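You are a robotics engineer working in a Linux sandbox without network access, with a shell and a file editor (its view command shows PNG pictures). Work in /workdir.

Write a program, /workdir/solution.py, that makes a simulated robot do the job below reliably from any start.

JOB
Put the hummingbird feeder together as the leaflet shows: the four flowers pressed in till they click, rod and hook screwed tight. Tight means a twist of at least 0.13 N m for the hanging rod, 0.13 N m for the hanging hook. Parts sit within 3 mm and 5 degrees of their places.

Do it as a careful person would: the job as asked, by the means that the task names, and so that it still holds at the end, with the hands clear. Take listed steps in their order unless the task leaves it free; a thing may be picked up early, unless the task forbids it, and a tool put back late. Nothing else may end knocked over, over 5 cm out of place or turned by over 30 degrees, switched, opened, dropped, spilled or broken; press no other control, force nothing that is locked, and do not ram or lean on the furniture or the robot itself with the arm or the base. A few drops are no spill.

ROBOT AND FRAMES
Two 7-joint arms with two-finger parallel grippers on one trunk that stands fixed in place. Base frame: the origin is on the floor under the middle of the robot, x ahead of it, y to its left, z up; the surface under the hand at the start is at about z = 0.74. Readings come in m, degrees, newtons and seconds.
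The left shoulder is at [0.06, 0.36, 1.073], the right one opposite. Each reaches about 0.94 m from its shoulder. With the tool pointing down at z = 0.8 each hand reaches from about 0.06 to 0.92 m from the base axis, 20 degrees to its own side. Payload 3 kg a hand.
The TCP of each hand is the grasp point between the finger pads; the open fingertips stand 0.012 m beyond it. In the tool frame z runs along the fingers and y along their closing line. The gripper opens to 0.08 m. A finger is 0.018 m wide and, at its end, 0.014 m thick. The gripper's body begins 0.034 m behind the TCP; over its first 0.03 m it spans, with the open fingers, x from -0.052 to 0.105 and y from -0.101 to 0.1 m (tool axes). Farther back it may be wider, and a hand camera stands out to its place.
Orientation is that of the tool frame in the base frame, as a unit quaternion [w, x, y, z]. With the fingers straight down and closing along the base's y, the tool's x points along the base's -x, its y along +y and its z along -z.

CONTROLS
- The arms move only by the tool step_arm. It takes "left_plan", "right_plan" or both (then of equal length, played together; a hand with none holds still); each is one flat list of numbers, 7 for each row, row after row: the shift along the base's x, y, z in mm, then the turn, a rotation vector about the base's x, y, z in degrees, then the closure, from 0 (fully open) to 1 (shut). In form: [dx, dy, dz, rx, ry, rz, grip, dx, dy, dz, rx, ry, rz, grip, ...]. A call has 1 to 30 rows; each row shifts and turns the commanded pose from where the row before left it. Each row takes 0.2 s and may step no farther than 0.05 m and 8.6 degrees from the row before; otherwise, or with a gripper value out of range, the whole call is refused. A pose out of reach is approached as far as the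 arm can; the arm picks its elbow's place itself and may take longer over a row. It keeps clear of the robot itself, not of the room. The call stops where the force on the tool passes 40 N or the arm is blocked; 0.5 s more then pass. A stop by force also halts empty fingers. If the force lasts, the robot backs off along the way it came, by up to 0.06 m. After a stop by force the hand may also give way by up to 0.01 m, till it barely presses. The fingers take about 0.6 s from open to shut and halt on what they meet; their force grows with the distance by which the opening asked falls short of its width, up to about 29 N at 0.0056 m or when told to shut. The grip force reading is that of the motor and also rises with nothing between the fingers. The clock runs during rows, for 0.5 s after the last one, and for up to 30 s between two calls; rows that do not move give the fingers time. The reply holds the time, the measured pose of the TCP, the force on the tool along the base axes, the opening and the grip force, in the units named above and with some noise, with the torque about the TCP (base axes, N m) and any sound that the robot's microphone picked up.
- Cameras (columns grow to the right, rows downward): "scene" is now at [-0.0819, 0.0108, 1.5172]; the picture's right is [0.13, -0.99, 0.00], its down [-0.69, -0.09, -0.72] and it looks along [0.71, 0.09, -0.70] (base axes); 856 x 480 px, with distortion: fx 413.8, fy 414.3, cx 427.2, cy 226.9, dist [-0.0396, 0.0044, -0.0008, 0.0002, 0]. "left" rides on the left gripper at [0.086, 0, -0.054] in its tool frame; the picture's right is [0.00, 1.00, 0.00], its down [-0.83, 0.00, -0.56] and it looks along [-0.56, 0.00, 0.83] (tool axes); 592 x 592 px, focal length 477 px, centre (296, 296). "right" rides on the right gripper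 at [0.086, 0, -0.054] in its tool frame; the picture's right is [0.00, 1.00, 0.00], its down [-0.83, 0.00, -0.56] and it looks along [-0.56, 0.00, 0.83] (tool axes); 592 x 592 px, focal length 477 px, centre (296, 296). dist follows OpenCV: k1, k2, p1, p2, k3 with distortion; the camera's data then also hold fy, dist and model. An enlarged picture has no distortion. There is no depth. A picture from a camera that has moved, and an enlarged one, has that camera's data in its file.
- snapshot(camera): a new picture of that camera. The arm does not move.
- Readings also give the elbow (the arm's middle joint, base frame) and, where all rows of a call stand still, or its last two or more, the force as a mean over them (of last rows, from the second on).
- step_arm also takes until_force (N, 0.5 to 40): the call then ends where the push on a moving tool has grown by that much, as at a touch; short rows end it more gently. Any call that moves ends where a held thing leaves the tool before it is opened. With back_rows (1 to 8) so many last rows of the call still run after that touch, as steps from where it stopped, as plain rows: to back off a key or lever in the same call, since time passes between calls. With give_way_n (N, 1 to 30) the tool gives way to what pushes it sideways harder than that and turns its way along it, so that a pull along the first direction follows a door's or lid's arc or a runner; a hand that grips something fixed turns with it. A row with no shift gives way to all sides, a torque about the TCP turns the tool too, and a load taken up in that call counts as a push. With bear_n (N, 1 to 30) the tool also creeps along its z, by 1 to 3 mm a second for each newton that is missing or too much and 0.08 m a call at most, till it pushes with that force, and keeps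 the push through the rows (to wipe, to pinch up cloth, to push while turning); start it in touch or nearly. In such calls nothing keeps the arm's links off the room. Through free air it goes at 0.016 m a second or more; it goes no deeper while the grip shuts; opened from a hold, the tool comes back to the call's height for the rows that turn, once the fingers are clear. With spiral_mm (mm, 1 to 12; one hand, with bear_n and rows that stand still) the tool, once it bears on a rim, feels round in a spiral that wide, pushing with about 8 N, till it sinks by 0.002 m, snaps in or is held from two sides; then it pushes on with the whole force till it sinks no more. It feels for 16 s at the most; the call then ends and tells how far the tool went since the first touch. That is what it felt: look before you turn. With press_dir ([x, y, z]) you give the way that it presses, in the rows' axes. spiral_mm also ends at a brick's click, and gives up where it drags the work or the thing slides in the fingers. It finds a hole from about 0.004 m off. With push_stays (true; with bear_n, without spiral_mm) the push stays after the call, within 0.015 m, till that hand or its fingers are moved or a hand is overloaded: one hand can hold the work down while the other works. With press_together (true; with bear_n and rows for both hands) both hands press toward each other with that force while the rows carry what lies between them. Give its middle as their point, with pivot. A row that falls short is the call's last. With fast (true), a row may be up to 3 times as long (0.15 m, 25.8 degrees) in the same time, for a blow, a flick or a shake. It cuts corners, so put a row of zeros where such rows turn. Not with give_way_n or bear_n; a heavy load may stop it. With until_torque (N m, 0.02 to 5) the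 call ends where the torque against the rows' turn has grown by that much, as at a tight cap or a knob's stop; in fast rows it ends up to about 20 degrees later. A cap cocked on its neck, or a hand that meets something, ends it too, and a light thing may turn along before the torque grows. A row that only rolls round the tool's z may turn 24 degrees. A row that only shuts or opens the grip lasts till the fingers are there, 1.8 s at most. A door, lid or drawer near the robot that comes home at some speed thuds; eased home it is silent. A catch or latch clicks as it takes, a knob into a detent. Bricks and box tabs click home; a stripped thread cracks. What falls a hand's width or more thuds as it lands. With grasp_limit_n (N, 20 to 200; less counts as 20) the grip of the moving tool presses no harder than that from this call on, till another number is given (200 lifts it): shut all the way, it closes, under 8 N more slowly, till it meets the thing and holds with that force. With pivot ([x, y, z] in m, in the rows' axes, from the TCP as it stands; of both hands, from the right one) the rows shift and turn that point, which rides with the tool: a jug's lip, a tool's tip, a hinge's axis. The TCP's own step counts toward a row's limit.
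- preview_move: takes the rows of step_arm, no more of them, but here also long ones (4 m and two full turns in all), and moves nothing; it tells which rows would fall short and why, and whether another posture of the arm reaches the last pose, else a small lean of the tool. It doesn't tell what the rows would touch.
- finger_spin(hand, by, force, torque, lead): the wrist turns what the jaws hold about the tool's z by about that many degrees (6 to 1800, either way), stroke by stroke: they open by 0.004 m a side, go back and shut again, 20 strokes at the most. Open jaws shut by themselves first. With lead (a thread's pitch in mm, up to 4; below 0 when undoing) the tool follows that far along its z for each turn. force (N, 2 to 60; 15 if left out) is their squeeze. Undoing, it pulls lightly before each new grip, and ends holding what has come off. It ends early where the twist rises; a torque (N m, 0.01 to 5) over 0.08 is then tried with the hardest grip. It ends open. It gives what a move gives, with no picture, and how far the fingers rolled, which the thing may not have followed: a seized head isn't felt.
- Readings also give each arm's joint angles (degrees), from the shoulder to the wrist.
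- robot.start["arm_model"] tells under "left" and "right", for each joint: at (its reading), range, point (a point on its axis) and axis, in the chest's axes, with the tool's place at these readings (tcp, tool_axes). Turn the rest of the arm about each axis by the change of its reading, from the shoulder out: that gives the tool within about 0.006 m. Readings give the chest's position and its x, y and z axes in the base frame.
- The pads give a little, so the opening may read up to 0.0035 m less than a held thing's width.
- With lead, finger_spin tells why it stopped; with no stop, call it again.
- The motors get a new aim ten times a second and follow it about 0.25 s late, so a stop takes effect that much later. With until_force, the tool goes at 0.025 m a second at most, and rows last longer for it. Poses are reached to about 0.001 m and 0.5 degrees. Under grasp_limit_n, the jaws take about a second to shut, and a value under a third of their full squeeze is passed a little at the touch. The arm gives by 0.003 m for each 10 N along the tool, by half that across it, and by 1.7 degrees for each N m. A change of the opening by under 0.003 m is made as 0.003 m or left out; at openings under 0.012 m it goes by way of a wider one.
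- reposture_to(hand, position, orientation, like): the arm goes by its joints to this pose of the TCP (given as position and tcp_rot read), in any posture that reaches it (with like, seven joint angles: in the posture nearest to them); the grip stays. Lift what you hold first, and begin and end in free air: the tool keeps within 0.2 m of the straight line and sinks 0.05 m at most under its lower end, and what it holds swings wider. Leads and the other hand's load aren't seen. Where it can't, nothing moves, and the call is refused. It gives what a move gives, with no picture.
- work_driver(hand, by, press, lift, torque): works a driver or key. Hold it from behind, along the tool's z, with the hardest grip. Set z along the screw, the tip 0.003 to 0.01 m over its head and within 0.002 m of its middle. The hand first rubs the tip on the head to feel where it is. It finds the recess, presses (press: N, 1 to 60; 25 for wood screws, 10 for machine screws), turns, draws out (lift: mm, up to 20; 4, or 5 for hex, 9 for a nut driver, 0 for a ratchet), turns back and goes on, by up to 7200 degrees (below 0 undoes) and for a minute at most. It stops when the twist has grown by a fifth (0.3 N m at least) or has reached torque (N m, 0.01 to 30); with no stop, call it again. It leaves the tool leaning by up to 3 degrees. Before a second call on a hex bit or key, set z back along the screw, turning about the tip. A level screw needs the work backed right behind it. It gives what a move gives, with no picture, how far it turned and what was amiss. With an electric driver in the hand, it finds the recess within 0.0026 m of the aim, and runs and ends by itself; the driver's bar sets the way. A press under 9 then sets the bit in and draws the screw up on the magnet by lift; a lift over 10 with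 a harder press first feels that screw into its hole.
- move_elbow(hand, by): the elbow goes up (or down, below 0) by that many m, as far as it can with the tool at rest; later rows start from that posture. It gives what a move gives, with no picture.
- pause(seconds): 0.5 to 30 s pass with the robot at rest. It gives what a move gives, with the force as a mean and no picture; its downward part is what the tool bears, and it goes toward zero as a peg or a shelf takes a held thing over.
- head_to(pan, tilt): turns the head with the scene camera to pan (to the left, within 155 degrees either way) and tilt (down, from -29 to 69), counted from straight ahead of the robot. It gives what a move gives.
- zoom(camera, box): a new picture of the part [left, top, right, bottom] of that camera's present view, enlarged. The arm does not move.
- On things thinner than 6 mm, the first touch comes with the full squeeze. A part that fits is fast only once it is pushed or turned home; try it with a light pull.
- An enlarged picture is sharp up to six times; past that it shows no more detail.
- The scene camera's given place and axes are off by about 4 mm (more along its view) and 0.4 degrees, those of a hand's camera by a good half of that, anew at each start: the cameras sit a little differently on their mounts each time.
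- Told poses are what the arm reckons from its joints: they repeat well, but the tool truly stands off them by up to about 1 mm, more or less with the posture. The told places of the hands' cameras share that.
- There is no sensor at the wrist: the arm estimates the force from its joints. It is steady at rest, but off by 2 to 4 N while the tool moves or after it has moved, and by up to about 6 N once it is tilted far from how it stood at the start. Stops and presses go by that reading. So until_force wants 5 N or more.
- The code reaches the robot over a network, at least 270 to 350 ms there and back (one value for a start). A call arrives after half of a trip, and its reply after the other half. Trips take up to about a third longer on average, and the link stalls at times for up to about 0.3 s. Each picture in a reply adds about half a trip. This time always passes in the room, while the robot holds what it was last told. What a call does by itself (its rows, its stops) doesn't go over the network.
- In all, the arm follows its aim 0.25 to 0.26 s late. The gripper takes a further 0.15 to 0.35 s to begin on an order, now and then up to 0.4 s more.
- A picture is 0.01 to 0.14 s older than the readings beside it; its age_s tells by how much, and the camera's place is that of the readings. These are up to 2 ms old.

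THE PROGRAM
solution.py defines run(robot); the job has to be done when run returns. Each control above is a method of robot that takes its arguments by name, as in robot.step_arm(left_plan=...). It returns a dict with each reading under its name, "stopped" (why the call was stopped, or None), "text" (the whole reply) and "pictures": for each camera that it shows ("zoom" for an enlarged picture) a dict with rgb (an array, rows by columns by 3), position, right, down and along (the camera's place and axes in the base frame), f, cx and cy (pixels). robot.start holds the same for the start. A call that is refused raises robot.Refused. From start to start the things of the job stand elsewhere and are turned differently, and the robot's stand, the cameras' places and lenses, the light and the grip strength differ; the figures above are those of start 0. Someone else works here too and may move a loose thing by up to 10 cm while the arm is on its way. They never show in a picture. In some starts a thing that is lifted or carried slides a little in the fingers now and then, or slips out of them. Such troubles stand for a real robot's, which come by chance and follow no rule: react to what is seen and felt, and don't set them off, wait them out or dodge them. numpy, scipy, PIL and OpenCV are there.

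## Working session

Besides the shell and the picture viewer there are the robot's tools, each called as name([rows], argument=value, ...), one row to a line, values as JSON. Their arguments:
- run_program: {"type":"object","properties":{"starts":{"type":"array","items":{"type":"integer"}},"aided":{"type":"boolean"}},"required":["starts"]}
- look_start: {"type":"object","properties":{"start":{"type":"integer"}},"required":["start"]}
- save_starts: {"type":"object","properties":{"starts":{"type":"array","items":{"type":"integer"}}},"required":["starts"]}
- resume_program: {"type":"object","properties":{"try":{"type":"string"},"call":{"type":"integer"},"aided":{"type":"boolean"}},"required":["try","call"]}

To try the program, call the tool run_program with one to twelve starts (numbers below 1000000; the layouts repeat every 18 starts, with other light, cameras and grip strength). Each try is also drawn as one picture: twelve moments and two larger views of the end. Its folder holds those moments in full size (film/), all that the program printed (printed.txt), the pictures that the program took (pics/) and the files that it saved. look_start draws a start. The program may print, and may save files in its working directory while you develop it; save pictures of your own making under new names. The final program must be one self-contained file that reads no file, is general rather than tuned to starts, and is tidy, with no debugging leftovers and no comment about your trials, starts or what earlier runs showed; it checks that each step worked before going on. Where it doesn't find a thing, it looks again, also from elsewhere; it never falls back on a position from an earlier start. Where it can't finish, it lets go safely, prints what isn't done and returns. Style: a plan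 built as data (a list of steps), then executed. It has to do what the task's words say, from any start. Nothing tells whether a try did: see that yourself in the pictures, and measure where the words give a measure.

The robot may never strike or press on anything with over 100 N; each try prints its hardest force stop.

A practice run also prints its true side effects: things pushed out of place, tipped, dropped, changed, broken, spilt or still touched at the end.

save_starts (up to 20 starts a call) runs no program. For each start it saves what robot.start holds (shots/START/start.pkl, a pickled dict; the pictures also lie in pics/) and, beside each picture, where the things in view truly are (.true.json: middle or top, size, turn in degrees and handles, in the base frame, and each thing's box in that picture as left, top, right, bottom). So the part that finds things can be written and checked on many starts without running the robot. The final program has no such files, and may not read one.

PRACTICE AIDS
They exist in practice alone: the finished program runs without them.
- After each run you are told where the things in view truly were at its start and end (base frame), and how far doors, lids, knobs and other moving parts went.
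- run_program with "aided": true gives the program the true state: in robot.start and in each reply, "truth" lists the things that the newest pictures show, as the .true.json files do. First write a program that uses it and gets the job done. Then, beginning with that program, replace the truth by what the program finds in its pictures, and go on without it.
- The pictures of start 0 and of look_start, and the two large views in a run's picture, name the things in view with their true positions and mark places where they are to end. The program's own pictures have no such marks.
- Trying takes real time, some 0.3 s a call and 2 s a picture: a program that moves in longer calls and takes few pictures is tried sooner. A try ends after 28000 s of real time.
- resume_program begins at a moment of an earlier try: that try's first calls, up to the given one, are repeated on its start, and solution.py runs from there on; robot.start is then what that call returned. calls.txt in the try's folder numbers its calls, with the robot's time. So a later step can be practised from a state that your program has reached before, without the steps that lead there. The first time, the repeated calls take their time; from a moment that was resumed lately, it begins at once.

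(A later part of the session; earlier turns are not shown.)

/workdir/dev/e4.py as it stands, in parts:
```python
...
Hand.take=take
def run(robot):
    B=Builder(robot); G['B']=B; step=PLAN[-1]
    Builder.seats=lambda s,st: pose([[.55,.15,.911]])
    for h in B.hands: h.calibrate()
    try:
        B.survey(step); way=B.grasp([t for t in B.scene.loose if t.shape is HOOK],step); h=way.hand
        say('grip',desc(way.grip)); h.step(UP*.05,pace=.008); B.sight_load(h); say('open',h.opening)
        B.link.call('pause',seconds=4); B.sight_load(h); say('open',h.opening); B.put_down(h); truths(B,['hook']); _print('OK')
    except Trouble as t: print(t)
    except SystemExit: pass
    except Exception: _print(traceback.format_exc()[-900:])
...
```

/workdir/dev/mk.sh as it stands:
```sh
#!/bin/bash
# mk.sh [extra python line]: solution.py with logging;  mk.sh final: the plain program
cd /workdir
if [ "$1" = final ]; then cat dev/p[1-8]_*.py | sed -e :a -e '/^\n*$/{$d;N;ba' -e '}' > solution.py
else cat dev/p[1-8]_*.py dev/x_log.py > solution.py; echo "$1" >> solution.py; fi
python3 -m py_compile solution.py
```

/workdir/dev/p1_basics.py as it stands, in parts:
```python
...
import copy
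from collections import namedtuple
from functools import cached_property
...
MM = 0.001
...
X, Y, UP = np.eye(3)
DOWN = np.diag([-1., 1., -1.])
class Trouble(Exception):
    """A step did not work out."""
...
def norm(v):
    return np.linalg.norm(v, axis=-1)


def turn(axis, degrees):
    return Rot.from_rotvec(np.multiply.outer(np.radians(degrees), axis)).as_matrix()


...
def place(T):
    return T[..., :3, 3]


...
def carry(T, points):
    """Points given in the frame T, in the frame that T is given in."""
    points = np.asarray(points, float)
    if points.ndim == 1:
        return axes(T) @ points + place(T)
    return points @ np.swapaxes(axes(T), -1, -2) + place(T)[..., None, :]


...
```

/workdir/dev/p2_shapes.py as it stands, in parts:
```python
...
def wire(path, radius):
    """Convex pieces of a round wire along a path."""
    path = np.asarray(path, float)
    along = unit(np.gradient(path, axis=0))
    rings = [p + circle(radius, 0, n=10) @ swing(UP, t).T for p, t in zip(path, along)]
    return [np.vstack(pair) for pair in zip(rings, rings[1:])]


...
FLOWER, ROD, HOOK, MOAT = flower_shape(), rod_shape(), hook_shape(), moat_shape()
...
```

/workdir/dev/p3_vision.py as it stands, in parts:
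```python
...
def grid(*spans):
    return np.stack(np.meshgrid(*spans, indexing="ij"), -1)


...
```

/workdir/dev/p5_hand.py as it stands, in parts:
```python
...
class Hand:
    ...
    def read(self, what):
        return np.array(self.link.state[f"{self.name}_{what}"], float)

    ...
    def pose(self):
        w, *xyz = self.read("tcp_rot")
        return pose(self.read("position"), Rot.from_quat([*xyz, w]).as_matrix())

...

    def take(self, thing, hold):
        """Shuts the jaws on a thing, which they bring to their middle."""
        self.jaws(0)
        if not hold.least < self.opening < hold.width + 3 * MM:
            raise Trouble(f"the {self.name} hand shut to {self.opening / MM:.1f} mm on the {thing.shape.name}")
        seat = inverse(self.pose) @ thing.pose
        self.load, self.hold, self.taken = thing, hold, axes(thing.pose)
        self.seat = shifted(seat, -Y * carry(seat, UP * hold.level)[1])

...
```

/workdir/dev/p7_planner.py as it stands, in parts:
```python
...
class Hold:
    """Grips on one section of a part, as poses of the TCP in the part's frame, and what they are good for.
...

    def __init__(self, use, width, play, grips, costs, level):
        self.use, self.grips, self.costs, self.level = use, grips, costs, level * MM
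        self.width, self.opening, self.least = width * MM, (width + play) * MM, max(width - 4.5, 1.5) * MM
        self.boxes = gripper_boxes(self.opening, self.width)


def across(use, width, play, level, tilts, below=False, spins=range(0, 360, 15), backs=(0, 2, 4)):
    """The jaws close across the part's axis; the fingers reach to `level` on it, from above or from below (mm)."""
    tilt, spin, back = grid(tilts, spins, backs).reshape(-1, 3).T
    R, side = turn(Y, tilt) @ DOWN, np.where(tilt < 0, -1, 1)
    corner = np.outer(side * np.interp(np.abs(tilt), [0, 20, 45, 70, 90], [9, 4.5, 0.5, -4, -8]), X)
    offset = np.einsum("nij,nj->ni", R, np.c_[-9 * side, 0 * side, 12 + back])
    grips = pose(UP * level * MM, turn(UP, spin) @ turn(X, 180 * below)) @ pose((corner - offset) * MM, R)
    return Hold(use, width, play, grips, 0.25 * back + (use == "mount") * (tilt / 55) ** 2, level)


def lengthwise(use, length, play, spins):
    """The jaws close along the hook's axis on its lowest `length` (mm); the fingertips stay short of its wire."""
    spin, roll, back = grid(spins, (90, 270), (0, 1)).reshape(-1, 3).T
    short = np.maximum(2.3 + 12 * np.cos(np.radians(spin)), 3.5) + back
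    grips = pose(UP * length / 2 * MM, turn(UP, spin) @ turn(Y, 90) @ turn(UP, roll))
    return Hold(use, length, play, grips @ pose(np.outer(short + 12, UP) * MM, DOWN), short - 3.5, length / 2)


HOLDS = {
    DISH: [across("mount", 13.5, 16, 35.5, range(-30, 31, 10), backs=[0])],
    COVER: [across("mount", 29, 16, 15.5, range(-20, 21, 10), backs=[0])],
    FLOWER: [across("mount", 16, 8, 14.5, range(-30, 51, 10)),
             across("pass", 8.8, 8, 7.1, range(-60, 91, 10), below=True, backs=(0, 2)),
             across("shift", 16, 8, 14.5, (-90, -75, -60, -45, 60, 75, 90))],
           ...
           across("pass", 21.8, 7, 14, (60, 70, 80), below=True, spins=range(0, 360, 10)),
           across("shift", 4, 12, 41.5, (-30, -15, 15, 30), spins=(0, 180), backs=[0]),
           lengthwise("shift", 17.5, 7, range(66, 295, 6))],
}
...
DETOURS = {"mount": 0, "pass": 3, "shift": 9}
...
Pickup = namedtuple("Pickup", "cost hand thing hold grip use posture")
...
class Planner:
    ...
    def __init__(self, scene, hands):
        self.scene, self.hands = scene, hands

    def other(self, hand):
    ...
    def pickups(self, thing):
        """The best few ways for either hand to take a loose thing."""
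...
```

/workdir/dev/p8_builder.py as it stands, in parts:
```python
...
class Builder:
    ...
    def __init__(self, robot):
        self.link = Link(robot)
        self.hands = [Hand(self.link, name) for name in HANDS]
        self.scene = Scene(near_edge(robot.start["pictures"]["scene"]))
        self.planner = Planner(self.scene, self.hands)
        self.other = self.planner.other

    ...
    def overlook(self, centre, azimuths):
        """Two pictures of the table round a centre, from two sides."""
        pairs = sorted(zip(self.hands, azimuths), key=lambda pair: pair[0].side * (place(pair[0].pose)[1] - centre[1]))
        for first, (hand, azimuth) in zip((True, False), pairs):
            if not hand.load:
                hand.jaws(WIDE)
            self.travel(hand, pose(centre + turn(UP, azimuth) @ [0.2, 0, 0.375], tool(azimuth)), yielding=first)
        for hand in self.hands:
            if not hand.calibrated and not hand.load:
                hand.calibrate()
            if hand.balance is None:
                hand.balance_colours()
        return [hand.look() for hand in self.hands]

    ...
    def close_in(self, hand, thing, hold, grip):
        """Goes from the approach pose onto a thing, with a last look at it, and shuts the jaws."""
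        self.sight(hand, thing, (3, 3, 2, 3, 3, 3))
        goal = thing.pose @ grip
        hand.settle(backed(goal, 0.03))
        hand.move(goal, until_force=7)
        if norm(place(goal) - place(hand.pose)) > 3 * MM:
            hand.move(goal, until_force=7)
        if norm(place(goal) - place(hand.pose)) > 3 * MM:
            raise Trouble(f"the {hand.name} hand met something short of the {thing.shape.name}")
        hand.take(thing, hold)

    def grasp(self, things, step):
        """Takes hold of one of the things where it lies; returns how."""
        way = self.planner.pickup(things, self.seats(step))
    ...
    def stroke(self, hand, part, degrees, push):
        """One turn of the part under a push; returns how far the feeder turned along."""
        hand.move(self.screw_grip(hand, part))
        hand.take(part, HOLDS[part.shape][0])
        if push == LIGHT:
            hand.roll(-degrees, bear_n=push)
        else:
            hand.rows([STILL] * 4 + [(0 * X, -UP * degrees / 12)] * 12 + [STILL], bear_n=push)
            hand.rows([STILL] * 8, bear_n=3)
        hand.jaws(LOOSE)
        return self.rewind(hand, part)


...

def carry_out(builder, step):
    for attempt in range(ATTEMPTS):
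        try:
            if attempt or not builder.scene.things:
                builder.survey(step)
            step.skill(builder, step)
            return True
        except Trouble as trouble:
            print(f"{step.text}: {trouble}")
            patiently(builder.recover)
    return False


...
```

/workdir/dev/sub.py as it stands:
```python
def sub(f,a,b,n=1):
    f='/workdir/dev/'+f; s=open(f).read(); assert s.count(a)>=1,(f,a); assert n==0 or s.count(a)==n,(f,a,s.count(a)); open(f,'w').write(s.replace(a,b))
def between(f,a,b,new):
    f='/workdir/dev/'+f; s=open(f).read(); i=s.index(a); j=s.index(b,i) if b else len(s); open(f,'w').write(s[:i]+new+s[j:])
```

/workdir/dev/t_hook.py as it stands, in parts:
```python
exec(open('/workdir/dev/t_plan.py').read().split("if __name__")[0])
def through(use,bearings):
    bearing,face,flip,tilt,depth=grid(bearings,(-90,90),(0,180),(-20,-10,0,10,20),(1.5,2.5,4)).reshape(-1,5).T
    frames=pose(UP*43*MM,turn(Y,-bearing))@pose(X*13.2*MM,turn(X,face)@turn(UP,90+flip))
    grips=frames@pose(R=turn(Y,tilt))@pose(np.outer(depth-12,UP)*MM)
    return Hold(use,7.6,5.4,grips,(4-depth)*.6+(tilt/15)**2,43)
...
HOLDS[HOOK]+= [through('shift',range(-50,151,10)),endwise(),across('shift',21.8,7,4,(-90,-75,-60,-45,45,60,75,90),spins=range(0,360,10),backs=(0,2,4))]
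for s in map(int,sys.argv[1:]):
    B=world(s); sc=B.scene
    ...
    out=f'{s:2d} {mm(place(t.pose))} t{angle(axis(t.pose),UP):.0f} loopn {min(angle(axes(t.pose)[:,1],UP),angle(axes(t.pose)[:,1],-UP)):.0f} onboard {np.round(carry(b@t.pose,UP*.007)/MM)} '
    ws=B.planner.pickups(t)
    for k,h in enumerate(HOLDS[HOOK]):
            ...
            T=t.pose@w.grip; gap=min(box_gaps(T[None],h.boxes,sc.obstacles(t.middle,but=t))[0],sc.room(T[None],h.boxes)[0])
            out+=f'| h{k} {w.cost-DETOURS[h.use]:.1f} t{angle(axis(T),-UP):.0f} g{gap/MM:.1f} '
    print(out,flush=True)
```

run_program(starts=[0,2,5,8,9,10,16,17], aided=true)

```text
start 0: the program ran to its end; ended at 66 s after 45 calls; force stops 0; side effects: none; picture: runs/039_start0/film.png
truly, at the start (base frame, m): nectar dish middle [0.768, 0.102, 0.772], turned -135.0 degrees; feeder cover middle [0.633, 0.36, 0.752], turned -82.0 degrees; ant moat middle [0.858, -0.124, 0.752], turned -72.0 degrees; feeder flower middle [0.641, -0.103, 0.751], turned -128.0 degrees; feeder flower middle [0.718, -0.304, 0.753], turned 149.0 degrees; feeder flower middle [0.639, -0.201, 0.751], turned -6.0 degrees; feeder flower middle [0.81, -0.309, 0.751], turned 44.0 degrees; hanging rod middle [0.767, -0.135, 0.812], turned -90.0 degrees; hanging hook middle [0.727, -0.056, 0.758], turned 161.0 degrees; feeder parts board middle [0.735, -0.135, 0.753], turned -90.0 degrees
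truly, at the end (base frame, m): nectar dish middle [0.768, 0.102, 0.772], turned -135.0 degrees; feeder cover middle [0.633, 0.36, 0.752], turned -82.0 degrees; ant moat middle [0.858, -0.124, 0.752], turned -72.0 degrees; feeder flower middle [0.638, -0.088, 0.751], turned -96.0 degrees; feeder flower middle [0.718, -0.304, 0.753], turned 149.0 degrees; feeder flower middle [0.639, -0.201, 0.751], turned -6.0 degrees; feeder flower middle [0.81, -0.309, 0.751], turned 44.0 degrees; hanging rod middle [0.766, -0.135, 0.812], turned -90.0 degrees; hanging hook middle [0.522, 0.026, 0.748], turned -65.0 degrees; feeder parts board middle [0.734, -0.135, 0.753], turned -90.0 degrees
OK

start 2: the program ran to its end; ended at 26 s after 26 calls; force stops 0; side effects: none; picture: runs/039_start2/film.png
truly, at the start (base frame, m): nectar dish middle [0.807, 0.232, 0.772], turned 80.0 degrees; feeder cover middle [0.793, 0.449, 0.752], turned 78.0 degrees; ant moat middle [0.872, 0.087, 0.752], turned 145.0 degrees; feeder flower middle [0.801, -0.114, 0.751], turned 43.0 degrees; feeder flower middle [0.64, 0.077, 0.751], turned -128.0 degrees; feeder flower middle [0.638, -0.008, 0.751], turned -108.0 degrees; feeder flower middle [0.67, -0.069, 0.76], turned 83.0 degrees; hanging rod middle [0.767, 0.015, 0.812], turned -90.0 degrees; hanging hook middle [0.732, 0.025, 0.756], turned 149.0 degrees; feeder parts board middle [0.735, 0.015, 0.753], turned -90.0 degrees
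truly, at the end (base frame, m): nectar dish middle [0.807, 0.232, 0.772], turned 80.0 degrees; feeder cover middle [0.793, 0.449, 0.752], turned 78.0 degrees; ant moat middle [0.872, 0.087, 0.752], turned 145.0 degrees; feeder flower middle [0.801, -0.114, 0.751], turned 43.0 degrees; feeder flower middle [0.64, 0.077, 0.751], turned -128.0 degrees; feeder flower middle [0.638, -0.008, 0.751], turned -108.0 degrees; feeder flower middle [0.67, -0.069, 0.76], turned 83.0 degrees; hanging rod middle [0.767, 0.015, 0.812], turned -90.0 degrees; hanging hook middle [0.732, 0.025, 0.756], turned 149.0 degrees; feeder parts board middle [0.735, 0.015, 0.753], turned -90.0 degrees
[  26   14.8] no hook is in sight and within reach

start 5: the program ran to its end; ended at 27 s after 26 calls; force stops 0; side effects: none; picture: runs/039_start5/film.png
truly, at the start (base frame, m): nectar dish middle [0.776, 0.177, 0.772], turned 31.0 degrees; feeder cover middle [0.616, 0.441, 0.752], turned 23.0 degrees; ant moat middle [0.848, -0.019, 0.752], turned -139.0 degrees; feeder flower middle [0.714, -0.214, 0.751], turned 79.0 degrees; feeder flower middle [0.787, -0.248, 0.751], turned 44.0 degrees; feeder flower middle [0.724, -0.158, 0.759], turned -109.0 degrees; feeder flower middle [0.64, -0.043, 0.751], turned 50.0 degrees; hanging rod middle [0.767, -0.085, 0.812], turned -90.0 degrees; hanging hook middle [0.767, -0.127, 0.756], turned -147.0 degrees; feeder parts board middle [0.735, -0.085, 0.753], turned -90.0 degrees
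truly, at the end (base frame, m): nectar dish middle [0.776, 0.177, 0.772], turned 31.0 degrees; feeder cover middle [0.616, 0.441, 0.752], turned 23.0 degrees; ant moat middle [0.848, -0.019, 0.752], turned -139.0 degrees; feeder flower middle [0.714, -0.214, 0.751], turned 79.0 degrees; feeder flower middle [0.787, -0.248, 0.751], turned 44.0 degrees; feeder flower middle [0.724, -0.158, 0.759], turned -109.0 degrees; feeder flower middle [0.64, -0.043, 0.751], turned 50.0 degrees; hanging rod middle [0.767, -0.085, 0.812], turned -90.0 degrees; hanging hook middle [0.767, -0.127, 0.756], turned -147.0 degrees; feeder parts board middle [0.735, -0.085, 0.753], turned -90.0 degrees
[  26   14.7] no hook is in sight and within reach

start 8: the program ran to its end; ended at 94 s after 61 calls; force stops 0; side effects: none; picture: runs/039_start8/film.png
truly, at the start (base frame, m): nectar dish middle [0.759, 0.155, 0.772], turned -72.0 degrees; feeder cover middle [0.725, 0.36, 0.752], turned -90.0 degrees; ant moat middle [0.767, -0.023, 0.76], turned -90.0 degrees; feeder flower middle [0.582, -0.015, 0.753], turned 120.0 degrees; feeder flower middle [0.758, -0.174, 0.759], turned -117.0 degrees; feeder flower middle [0.635, -0.121, 0.751], turned 44.0 degrees; feeder flower middle [0.722, 0.001, 0.759], turned -12.0 degrees; hanging rod middle [0.767, -0.085, 0.812], turned -90.0 degrees; hanging hook middle [0.832, -0.13, 0.748], turned -176.0 degrees; feeder parts board middle [0.735, -0.085, 0.753], turned -90.0 degrees
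truly, at the end (base frame, m): nectar dish middle [0.759, 0.155, 0.772], turned -72.0 degrees; feeder cover middle [0.725, 0.36, 0.752], turned -90.0 degrees; ant moat middle [0.767, -0.023, 0.76], turned -90.0 degrees; feeder flower middle [0.582, -0.015, 0.753], turned 120.0 degrees; feeder flower middle [0.758, -0.174, 0.759], turned -117.0 degrees; feeder flower middle [0.635, -0.121, 0.751], turned 44.0 degrees; feeder flower middle [0.722, 0.001, 0.759], turned -12.0 degrees; hanging rod middle [0.767, -0.085, 0.812], turned -90.0 degrees; hanging hook middle [0.581, 0.094, 0.748], turned 36.0 degrees; feeder parts board middle [0.735, -0.085, 0.753], turned -90.0 degrees
OK

start 9: the program ran to its end; ended at 41 s after 33 calls; force stops 0; side effects: hf hook is still touched; picture: runs/039_start9/film.png
truly, at the start (base frame, m): nectar dish middle [0.813, 0.115, 0.772], turned -20.0 degrees; feeder cover middle [0.672, 0.374, 0.752], turned 79.0 degrees; ant moat middle [0.856, -0.13, 0.752], turned -7.0 degrees; feeder flower middle [0.673, -0.26, 0.751], turned 156.0 degrees; feeder flower middle [0.605, -0.132, 0.751], turned 52.0 degrees; feeder flower middle [0.786, -0.21, 0.759], turned -17.0 degrees; feeder flower middle [0.638, -0.035, 0.751], turned -38.0 degrees; hanging rod middle [0.767, -0.135, 0.812], turned -90.0 degrees; hanging hook middle [0.807, -0.263, 0.748], turned 78.0 degrees; feeder parts board middle [0.735, -0.135, 0.753], turned -90.0 degrees
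truly, at the end (base frame, m): nectar dish middle [0.813, 0.115, 0.772], turned -20.0 degrees; feeder cover middle [0.672, 0.374, 0.752], turned 79.0 degrees; ant moat middle [0.856, -0.13, 0.752], turned -7.0 degrees; feeder flower middle [0.673, -0.26, 0.751], turned 156.0 degrees; feeder flower middle [0.605, -0.132, 0.751], turned 52.0 degrees; feeder flower middle [0.786, -0.21, 0.759], turned -16.0 degrees; feeder flower middle [0.638, -0.035, 0.751], turned -38.0 degrees; hanging rod middle [0.767, -0.135, 0.812], turned -90.0 degrees; hanging hook middle [0.811, -0.276, 0.748], turned 120.0 degrees; feeder parts board middle [0.735, -0.135, 0.753], turned -90.0 degrees; spice mill body middle [1.154, -0.375, 0.826], turned -90.0 degrees; mill hopper middle [1.155, -0.375, 0.85], turned -90.0 degrees; mill crank middle [1.155, -0.335, 0.907], turned -90.0 degrees; knurled top nut middle [1.155, -0.375, 0.91], turned -90.0 degrees
[  33   40.8] shut to 0.0

start 10: the program ran to its end; ended at 27 s after 28 calls; force stops 0; side effects: none; picture: runs/039_start10/film.png
truly, at the start (base frame, m): nectar dish middle [0.796, 0.116, 0.772], turned -179.0 degrees; feeder cover middle [0.654, 0.348, 0.752], turned 19.0 degrees; ant moat middle [0.869, -0.105, 0.752], turned 119.0 degrees; feeder flower middle [0.647, 0.042, 0.751], turned -97.0 degrees; feeder flower middle [0.657, -0.011, 0.765], turned 175.0 degrees; feeder flower middle [0.789, -0.164, 0.759], turned 44.0 degrees; feeder flower middle [0.681, -0.21, 0.751], turned 50.0 degrees; hanging rod middle [0.767, -0.085, 0.812], turned -90.0 degrees; hanging hook middle [0.639, -0.078, 0.75], turned 178.0 degrees; feeder parts board middle [0.735, -0.085, 0.753], turned -90.0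 degrees
truly, at the end (base frame, m): nectar dish middle [0.796, 0.116, 0.772], turned -179.0 degrees; feeder cover middle [0.654, 0.348, 0.752], turned 19.0 degrees; ant moat middle [0.869, -0.105, 0.752], turned 119.0 degrees; feeder flower middle [0.647, 0.042, 0.751], turned -97.0 degrees; feeder flower middle [0.657, -0.011, 0.765], turned 175.0 degrees; feeder flower middle [0.789, -0.164, 0.759], turned 44.0 degrees; feeder flower middle [0.681, -0.21, 0.751], turned 50.0 degrees; hanging rod middle [0.767, -0.085, 0.812], turned -90.0 degrees; hanging hook middle [0.639, -0.078, 0.75], turned 178.0 degrees; feeder parts board middle [0.735, -0.085, 0.753], turned -90.0 degrees
[  28   14.6] no hook is in sight and within reach

start 16: the program ran to its end; ended at 69 s after 47 calls; force stops 0; side effects: none; picture: runs/039_start16/film.png
truly, at the start (base frame, m): nectar dish middle [0.743, 0.128, 0.772], turned -86.0 degrees; feeder cover middle [0.69, 0.356, 0.752], turned -114.0 degrees; ant moat middle [0.767, -0.023, 0.76], turned -90.0 degrees; feeder flower middle [0.667, 0.008, 0.759], turned 162.0 degrees; feeder flower middle [0.64, -0.085, 0.751], turned -59.0 degrees; feeder flower middle [0.608, -0.135, 0.751], turned 130.0 degrees; feeder flower middle [0.639, -0.208, 0.751], turned 12.0 degrees; hanging rod middle [0.767, -0.085, 0.812], turned -90.0 degrees; hanging hook middle [0.733, -0.16, 0.756], turned -9.0 degrees; feeder parts board middle [0.735, -0.085, 0.753], turned -90.0 degrees
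truly, at the end (base frame, m): nectar dish middle [0.743, 0.128, 0.772], turned -86.0 degrees; feeder cover middle [0.69, 0.356, 0.752], turned -114.0 degrees; ant moat middle [0.767, -0.027, 0.76], turned -89.0 degrees; feeder flower middle [0.667, 0.004, 0.759], turned 162.0 degrees; feeder flower middle [0.64, -0.085, 0.751], turned -59.0 degrees; feeder flower middle [0.608, -0.135, 0.751], turned 130.0 degrees; feeder flower middle [0.639, -0.208, 0.751], turned 12.0 degrees; hanging rod middle [0.768, -0.088, 0.812], turned -89.0 degrees; hanging hook middle [0.563, 0.071, 0.748], turned 20.0 degrees; feeder parts board middle [0.736, -0.089, 0.753], turned -89.0 degrees
OK

start 17: the program ran to its end; ended at 65 s after 46 calls; force stops 0; side effects: none; picture: runs/039_start17/film.png
truly, at the start (base frame, m): nectar dish middle [0.806, 0.071, 0.772], turned -167.0 degrees; feeder cover middle [0.674, 0.361, 0.752], turned -20.0 degrees; ant moat middle [0.767, -0.123, 0.76], turned -90.0 degrees; feeder flower middle [0.771, -0.233, 0.759], turned 132.0 degrees; feeder flower middle [0.634, -0.153, 0.751], turned 80.0 degrees; feeder flower middle [0.662, -0.266, 0.76], turned -164.0 degrees; feeder flower middle [0.721, -0.06, 0.751], turned 169.0 degrees; hanging rod middle [0.767, -0.185, 0.812], turned -90.0 degrees; hanging hook middle [0.741, -0.314, 0.748], turned 87.0 degrees; feeder parts board middle [0.735, -0.185, 0.753], turned -90.0 degrees
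truly, at the end (base frame, m): nectar dish middle [0.806, 0.071, 0.772], turned -167.0 degrees; feeder cover middle [0.674, 0.361, 0.752], turned -20.0 degrees; ant moat middle [0.767, -0.123, 0.76], turned -90.0 degrees; feeder flower middle [0.771, -0.233, 0.759], turned 132.0 degrees; feeder flower middle [0.634, -0.153, 0.751], turned 80.0 degrees; feeder flower middle [0.662, -0.266, 0.76], turned -164.0 degrees; feeder flower middle [0.721, -0.06, 0.751], turned 169.0 degrees; hanging rod middle [0.767, -0.185, 0.812], turned -90.0 degrees; hanging hook middle [0.599, 0.069, 0.748], turned -166.0 degrees; feeder parts board middle [0.735, -0.185, 0.753], turned -90.0 degrees
OK
```

```bash
cd /workdir; for s in 0 8 9 16 17; do echo "=== $s"; grep -v "add \|overlook\|find_feeder" runs/039_start$s/log.txt | sed -n '/pickup/,$p' | cut -c1-200; done; python3 - <<'E'
import cv2,numpy as np,glob
rows=[]
for s in (0,8,9,16,17):
    fs=sorted(glob.glob(f'runs/039_start{s}/v*_sight_hook.jpg'))
    ims=[cv2.resize(cv2.imread(f),(380,380)) for f in fs]; ims+= [np.zeros((380,380,3),np.uint8)]*(3-len(ims)); rows.append(np.vstack(ims))
cv2.imwrite('/tmp/m.png',np.hstack(rows))
E
```

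```text
=== 0
[  26   16.1] pickup  -> left shift hold1 cost 13.4 [717.0, -84.3, 759.2] t91.2 h161
[  28   33.8] travel left -> [735.8, -46.3, 818.2] t9 az102 q[32, 62, 1, 60, -12, 55, -39]
[  29   33.8] sight left hook 0.84 moved(tool) [0.3, 0.4, 0.1] 0.2deg [717.4, -84.0, 759.2] t91.4 h161
[  33   41.2] shut 0.0051
[  33   41.2] grip [-12.1, 7.9, 48.4] t81.4 h19
[  35   43.9] sight left hook 0.86 moved(tool) [2.8, 0.7, -1.5] 1.3deg [717.8, -81.2, 810.1] t90.9 h162
[  35   43.9] open 0.0051
[  37   49.5] sight left hook 0.88 moved(tool) [-0.3, 0.4, 0.1] 1.7deg [719.1, -81.7, 810.3] t91.4 h164
[  37   49.5] open 0.0051
[  37   49.5] put_down left
[  40   58.1]  travel left -> [503.7, 31.6, 778.4] t10 az-126 q[32, 33, 4, 118, 1, 38, 89]
[  45   65.4]    TRUTH hanging hook [522.0, 26.0, 748.0] yaw -65.0 tilt 101
=== 8
[  40   43.3] pickup  -> right shift hold1 cost 14.6 [833.8, -158.5, 752.5] t97.6 h-176
[  41   48.5]  park left
[  42   51.4]   travel left -> [449.9, 450.4, 1019.9] t0 az180 q[-10, -22, -4, 150, -2, 52, -12]
[  44   57.9] travel right -> [833.0, -107.3, 808.7] t8 az134 q[20, 67, -2, 53, 0, 52, 65]
[  45   57.9] sight right hook 0.76 moved(tool) [-1.2, -1.2, 0.4] 0.7deg [833.6, -160.2, 752.3] t98.1 h-176
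[  49   65.6] shut 0.0057
[  49   65.6] grip [-11.3, 10.3, 50.1] t82.4 h15
[  51   68.3] sight right hook 0.70 moved(tool) [-0.1, 1.1, 0.2] 0.8deg [835.4, -159.4, 802.1] t98.8 h-175
[  51   68.3] open 0.0057
[  53   73.9] sight right hook 0.72 moved(tool) [0.0, 0.0, 0.0] 0.1deg [835.5, -159.4, 802.1] t98.8 h-175
[  53   73.9] open 0.0057
[  53   73.9] put_down right
[  56   85.8]  travel right -> [584.3, 72.4, 779.2] t9 az-17 q[33, 51, 8, 85, -7, 54, -120]
[  61   93.4]    TRUTH hanging hook [581.0, 94.0, 748.0] yaw 36.0 tilt 98
=== 9
[  26   15.7] pickup  -> right shift hold1 cost 13.9 [777.8, -256.2, 753.6] t100.7 h78
[  28   33.4] travel right -> [828.4, -276.0, 806.3] t4 az-153 q[7, 66, -1, 52, 0, 66, -20]
[  29   33.4] sight right hook 0.88 moved(tool) [-1.6, 0.3, -1.0] 0.9deg [779.0, -255.3, 754.0] t99.9 h78
[  33   40.8] shut 0.0
[  33   40.8] ## shut to 0.0
=== 16
[  26   15.9] pickup  -> right shift hold1 cost 15.9 [739.6, -132.2, 760.5] t97.6 h-9
[  29   35.4] travel right -> [748.5, -168.8, 813.7] t7 az131 q[15, 52, 0, 77, 5, 58, 61]
[  30   35.4] sight right hook 0.90 moved(tool) [1.2, -0.5, 0.8] 0.4deg [738.3, -131.5, 760.1] t98.0 h-9
[  34   42.9] shut 0.0055
[  34   42.9] grip [7.1, 10.3, 31.7] t83.6 h-167
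[  36   45.6] sight right hook 0.51 moved(tool) [-4.3, -1.4, 3.1] 6.6deg [736.5, -134.8, 804.4] t94.7 h-4
[  36   45.6] open 0.0055
[  38   51.0] sight right hook 0.85 moved(tool) [2.7, -0.7, -2.5] 6.9deg [732.0, -133.5, 809.7] t99.5 h2
[  38   51.0] open 0.0055
[  38   51.0] put_down right
[  38   51.0]   park left
[  39   55.1]    travel left -> [449.8, 449.5, 1020.1] t0 az-180 q[-9, -22, -4, 150, -2, 52, -12]
[  42   61.4]  travel right -> [572.0, 72.8, 779.4] t11 az150 q[34, 50, 6, 86, 0, 54, 68]
[  47   68.7]    TRUTH hanging hook [563.0, 71.0, 748.0] yaw 20.0 tilt 98
=== 17
[  26   15.3] pickup  -> right shift hold1 cost 17.4 [710.7, -314.1, 752.6] t98.2 h86
[  28   31.3] travel right -> [772.6, -319.7, 804.4] t8 az-82 q[-2, 52, 6, 77, 2, 57, -97]
[  29   31.3] sight right hook 0.83 moved(tool) [-0.5, -0.1, 0.8] 0.3deg [710.6, -313.6, 751.7] t97.9 h87
[  33   38.4] shut 0.0075
[  33   38.4] grip [4.1, 10.3, 55.7] t88.3 h170
[  35   41.0] sight right hook 0.66 moved(tool) [-1.5, -1.2, 0.6] 2.6deg [711.1, -312.6, 802.1] t100.1 h88
[  35   41.0] open 0.0075
[  37   46.4] sight right hook 0.73 moved(tool) [0.9, -0.6, -0.4] 0.7deg [711.9, -313.0, 802.2] t99.8 h88
[  37   46.4] open 0.0075
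[  37   46.4] put_down right
[  37   46.4]   park left
[  38   49.7]    travel left -> [449.6, 450.1, 1019.9] t0 az180 q[-9, -22, -4, 150, -2, 52, -12]
[  41   57.6]  travel right -> [592.0, 93.9, 775.3] t10 az22 q[32, 56, 12, 76, -11, 60, -157]
[  46   64.8]    TRUTH hanging hook [599.0, 69.0, 748.0] yaw -166.0 tilt 98
```

View /tmp/m.png

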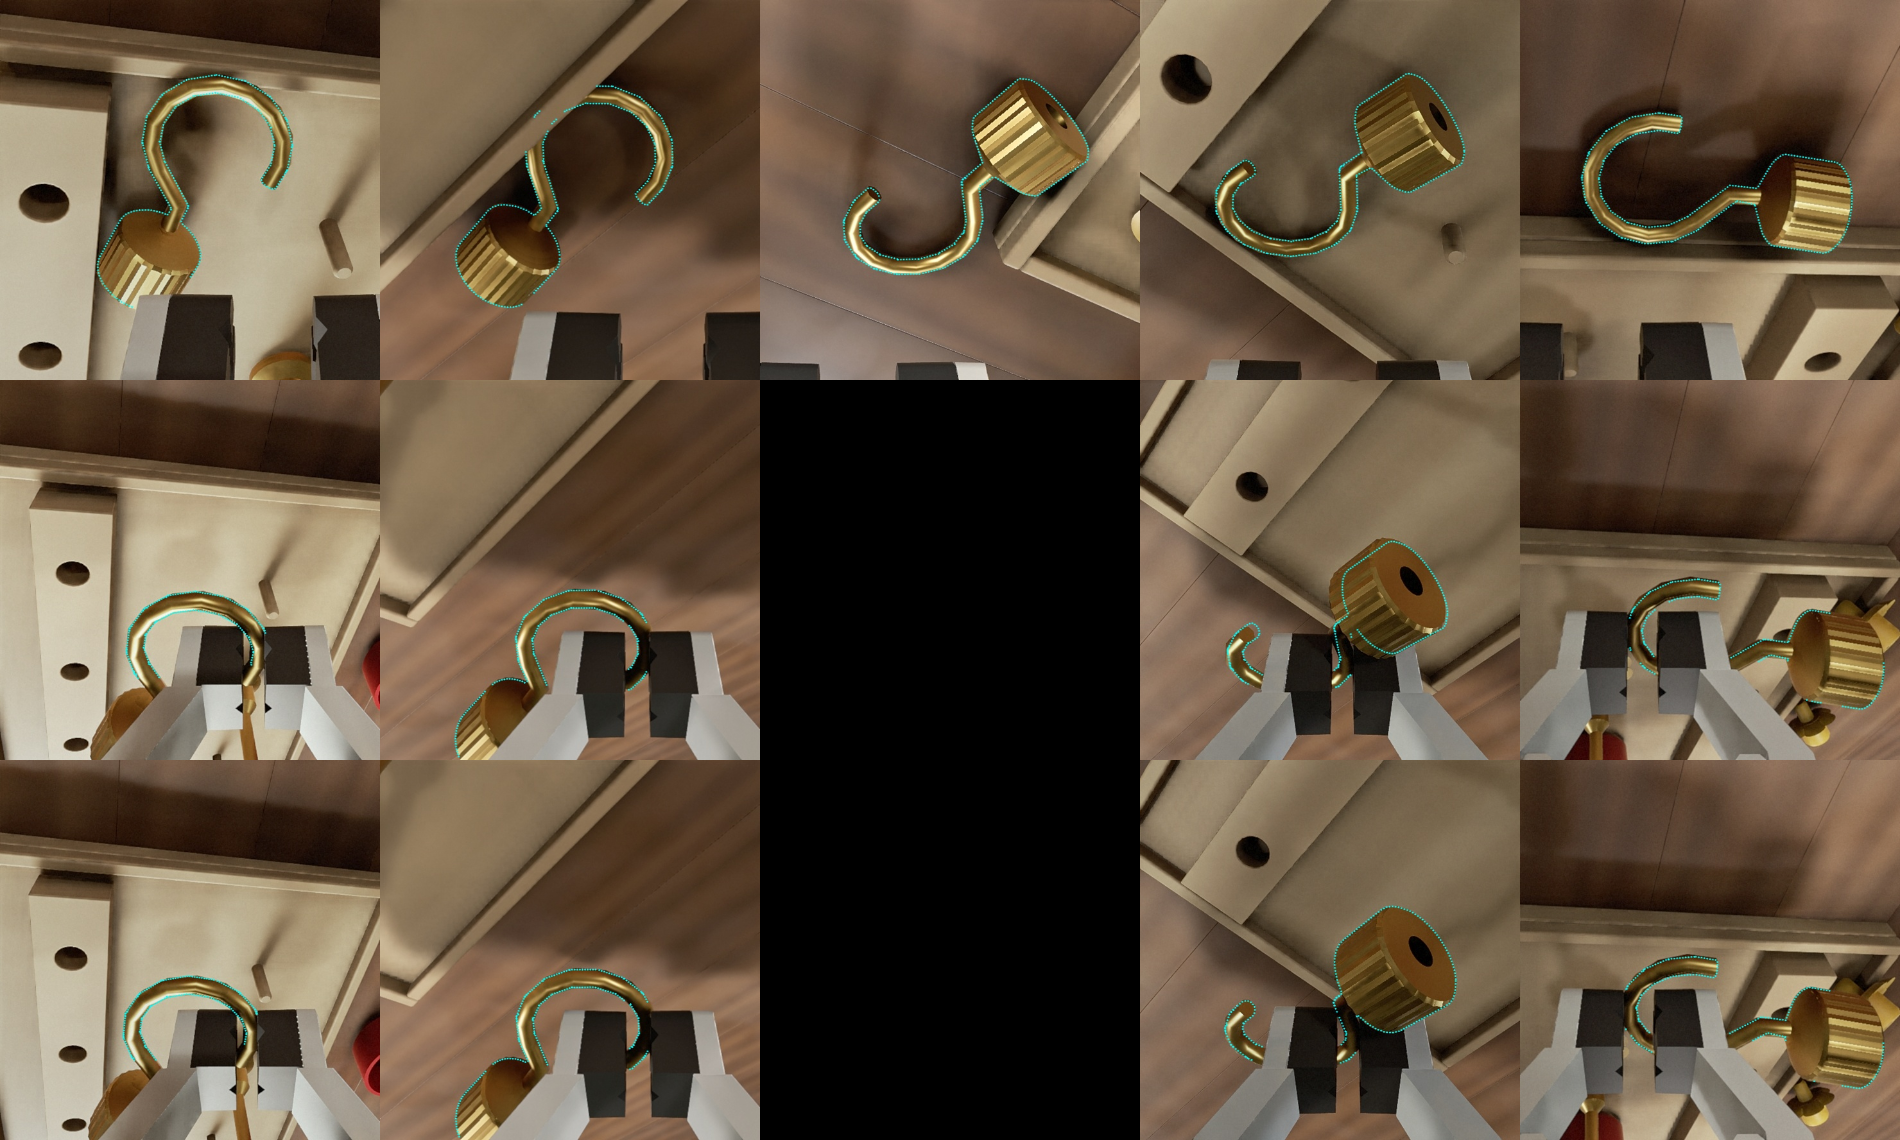

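```bash
cd /workdir; export OMP_NUM_THREADS=1 OPENBLAS_NUM_THREADS=1; cat dev/sub.py; python3 - <<'E'
exec(open('/workdir/dev/sub.py').read())
sub('p7_planner.py','''    def __init__(self, use, width, play, grips, costs, level):
        self.use, self.grips, self.costs, self.level = use, grips, costs, level * MM
''','''    def __init__(self, use, width, play, grips, costs):
        self.use, self.grips, self.costs = use, grips, costs
''')
sub('p7_planner.py','''def across(use, width, play, level, tilts, below=False, spins=range(0, 360, 15), backs=(0, 2, 4)):''','''def across(use, width, play, level, tilts, below=False, spins=range(0, 360, 15), backs=(0, 2, 4), cost=0):''')
sub('p7_planner.py','''0.25 * back + (use == "mount") * (tilt / 55) ** 2, level)''','''cost + 0.25 * back + (use == "mount") * (tilt / 55) ** 2)''')
between('p7_planner.py','def lengthwise(','HOLDS = {','''def through_loop():
    """One finger dips into the hook's loop, and the jaws pinch the wire."""
    bearing, face, flip, tilt, lean, depth = grid(range(-50, 161, 10), (-90, 90), (90, 270), (-20, -10, 0, 10, 20),
                                                  (-12, 0, 12), (2, 3, 4)).reshape(-1, 6).T
    wires = pose(UP * 43 * MM, turn(Y, -bearing)) @ pose(X * 13.2 * MM, turn(X, face) @ turn(UP, flip))
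    grips = wires @ pose(R=turn(Y, tilt) @ turn(X, lean)) @ pose(np.outer(depth - 12, UP) * MM)
    return Hold("shift", 7.6, 5.4, grips, 0.4 * (4.5 - depth) ** 2 + (tilt / 15) ** 2 + (lean / 12) ** 2)


def end_to_end():
    """The jaws close on the hook's foot and on the top of its loop."""
    spin, flip, lean, depth = grid(range(0, 360, 10), (90, 270), (-8, -4, 0, 4, 8), (2, 3.5, 5)).reshape(-1, 4).T
    grips = pose(UP * 30 * MM, turn(UP, spin) @ turn(Y, 90) @ turn(UP, flip) @ turn(X, lean))
    return Hold("shift", 60, 7, grips @ pose(np.outer(12 - depth, UP) * MM, DOWN), 6.5 - depth / 2)


''')
sub('p7_planner.py','''           across("shift", 4, 12, 41.5, (-30, -15, 15, 30), spins=(0, 180), backs=[0]),
           lengthwise("shift", 17.5, 7, range(66, 295, 6))],''','''           across("pass", 21.8, 7, 8, (70, 80, 90), below=True, spins=range(0, 360, 6), cost=1.5),
           across("shift", 4, 12, 41.5, (-30, -15, 15, 30), spins=(0, 180), backs=[0]), through_loop(), end_to_end()],''')
sub('p5_hand.py','def take(self, thing, hold):','def take(self, thing, hold, grip):')
sub('p5_hand.py','carry(seat, UP * hold.level)[1]','carry(seat, place(grip))[1]')
sub('p8_builder.py','hand.take(thing, hold)','hand.take(thing, hold, grip)')
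sub('p8_builder.py','hand.take(part, HOLDS[part.shape][0])','hand.take(part, HOLDS[part.shape][0], HOLDS[part.shape][0].grips[0])')
E
python3 - <<'E'
s=open('/workdir/dev/t_hook.py').read()
a=s.index('def through'); b=s.index('for s in map')
s=s[:a]+s[b:]
s=s.replace("g{gap/MM:.1f} '","g{gap/MM:.1f} c{h.costs[np.argmin(norm((h.grips-w.grip).reshape(-1,16)))]:.1f} '").replace("ws=B.planner.pickups(t)","t0=time.time(); ws=B.planner.pickups(t); out=f'{s:2d} {time.time()-t0:.1f}s '")
open('/workdir/dev/t_hook.py','w').write(s)
E
python3 dev/t_hook.py 0 1 2 3 4 5 6 7 8 > /tmp/a.txt & python3 dev/t_hook.py 9 10 11 12 13 14 15 16 17 > /tmp/b.txt; wait; cat /tmp/a.txt /tmp/b.txt
```

```text
def sub(f,a,b,n=1):
    f='/workdir/dev/'+f; s=open(f).read(); assert s.count(a)>=1,(f,a); assert n==0 or s.count(a)==n,(f,a,s.count(a)); open(f,'w').write(s.replace(a,b))
def between(f,a,b,new):
    f='/workdir/dev/'+f; s=open(f).read(); i=s.index(a); j=s.index(b,i) if b else len(s); open(f,'w').write(s[:i]+new+s[j:])
 0 0.9s | h5 1.5 t11 g4.0 c0.1 
 1 0.5s | h0 0.8 t0 g28.5 c0.0 | h4 0.6 t15 g28.5 c0.0 | h5 3.2 t77 g8.4 c1.5 
 2 0.7s | h5 4.8 t5 g1.9 c1.3 
 3 1.1s | h1 3.9 t9 g2.6 c1.2 | h2 3.2 t6 g3.0 c1.0 | h3 5.6 t8 g2.2 c2.5 | h5 4.6 t15 g2.0 c1.3 | h6 8.1 t6 g2.6 c5.5 
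 4 1.0s | h1 2.8 t9 g3.6 c1.2 | h2 5.5 t13 g1.5 c1.0 | h5 2.6 t5 g4.3 c1.5 | h6 8.0 t1 g2.6 c5.5 
 5 0.8s | h3 8.0 t19 g0.8 c2.5 | h5 3.5 t13 g2.8 c1.1 | h6 6.2 t5 g3.8 c4.8 
 6 0.8s | h2 6.4 t15 g1.1 c1.0 | h3 6.6 t15 g2.0 c2.5 | h5 6.9 t8 g1.5 c2.9 
 7 0.9s | h1 1.1 t2 g3.0 c0.0 | h2 1.7 t16 g4.3 c1.0 | h3 3.2 t7 g2.9 c2.0 | h5 5.8 t22 g2.2 c2.3 | h6 15.1 t24 g0.6 c5.5 
 8 0.6s | h5 4.7 t8 g2.1 c1.3 | h6 5.8 t4 g2.8 c4.0 
 9 0.3s | h5 3.9 t4 g1.9 c1.3 
10 0.5s | h5 6.5 t8 g2.1 c2.7 | h6 6.3 t6 g3.1 c4.0 
11 1.0s | h1 2.0 t2 g3.0 c0.0 | h5 7.5 t16 g1.6 c3.5 | h6 11.7 t15 g1.3 c5.5 
12 0.7s | h3 4.9 t7 g3.0 c2.5 
13 1.0s | h1 1.2 t2 g3.1 c0.0 | h2 2.0 t16 g4.5 c1.0 | h3 3.0 t6 g3.1 c2.0 | h5 7.0 t18 g1.0 c1.9 | h6 5.6 t6 g3.7 c4.0 
14 0.5s | h0 0.5 t0 g28.5 c0.0 | h4 0.6 t15 g28.7 c0.0 | h5 3.6 t71 g10.8 c1.9 
15 0.5s | h0 0.6 t0 g29.5 c0.0 | h4 0.6 t15 g29.7 c0.0 | h5 5.1 t67 g5.3 c2.9 
16 0.8s | h2 7.2 t15 g0.8 c1.0 | h3 7.0 t15 g2.5 c2.5 | h5 6.4 t7 g0.8 c1.3 
17 0.5s | h5 7.7 t2 g1.1 c3.9 | h6 5.5 t5 g4.0 c4.8 
```

```bash
cd /workdir; python3 - <<'E'
exec(open('/workdir/dev/sub.py').read())
sub('p7_planner.py','''        self.scene, self.hands = scene, hands
''','''        self.scene, self.hands, self.misses = scene, hands, Counter()
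''')
sub('p7_planner.py','''            for hand in self.hands:
                found += [Pickup(best.cost + DETOURS[hold.use], hand,''','''            costs += DETOURS[hold.use] + 3 * self.misses[hold]
            for hand in self.hands:
                found += [Pickup(best.cost, hand,''')
sub('p1_basics.py','import namedtuple','import Counter, namedtuple')
sub('p8_builder.py','''        if norm(place(goal) - place(hand.pose)) > 3 * MM:
            raise Trouble(f"the {hand.name} hand met something short of the {thing.shape.name}")
        hand.take(thing, hold, grip)
''','''        try:
            if norm(place(goal) - place(hand.pose)) > 3 * MM:
                raise Trouble(f"the {hand.name} hand met something short of the {thing.shape.name}")
            hand.take(thing, hold, grip)
        except Trouble:
            self.planner.misses[hold] += 1
            raise
''')
sub('p8_builder.py','''def carry_out(builder, step):
''','''def carry_out(builder, step):
    builder.planner.misses.clear()
''')
s=open('/workdir/dev/e4.py').read(); s='HOLDS[HOOK][1:]=[end_to_end()]\n'+s[s.index('def run(robot)'):]; open('/workdir/dev/e4.py','w').write(s)
E
dev/mk.sh "$(cat dev/e4.py)"
```

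```text
(no output)
```

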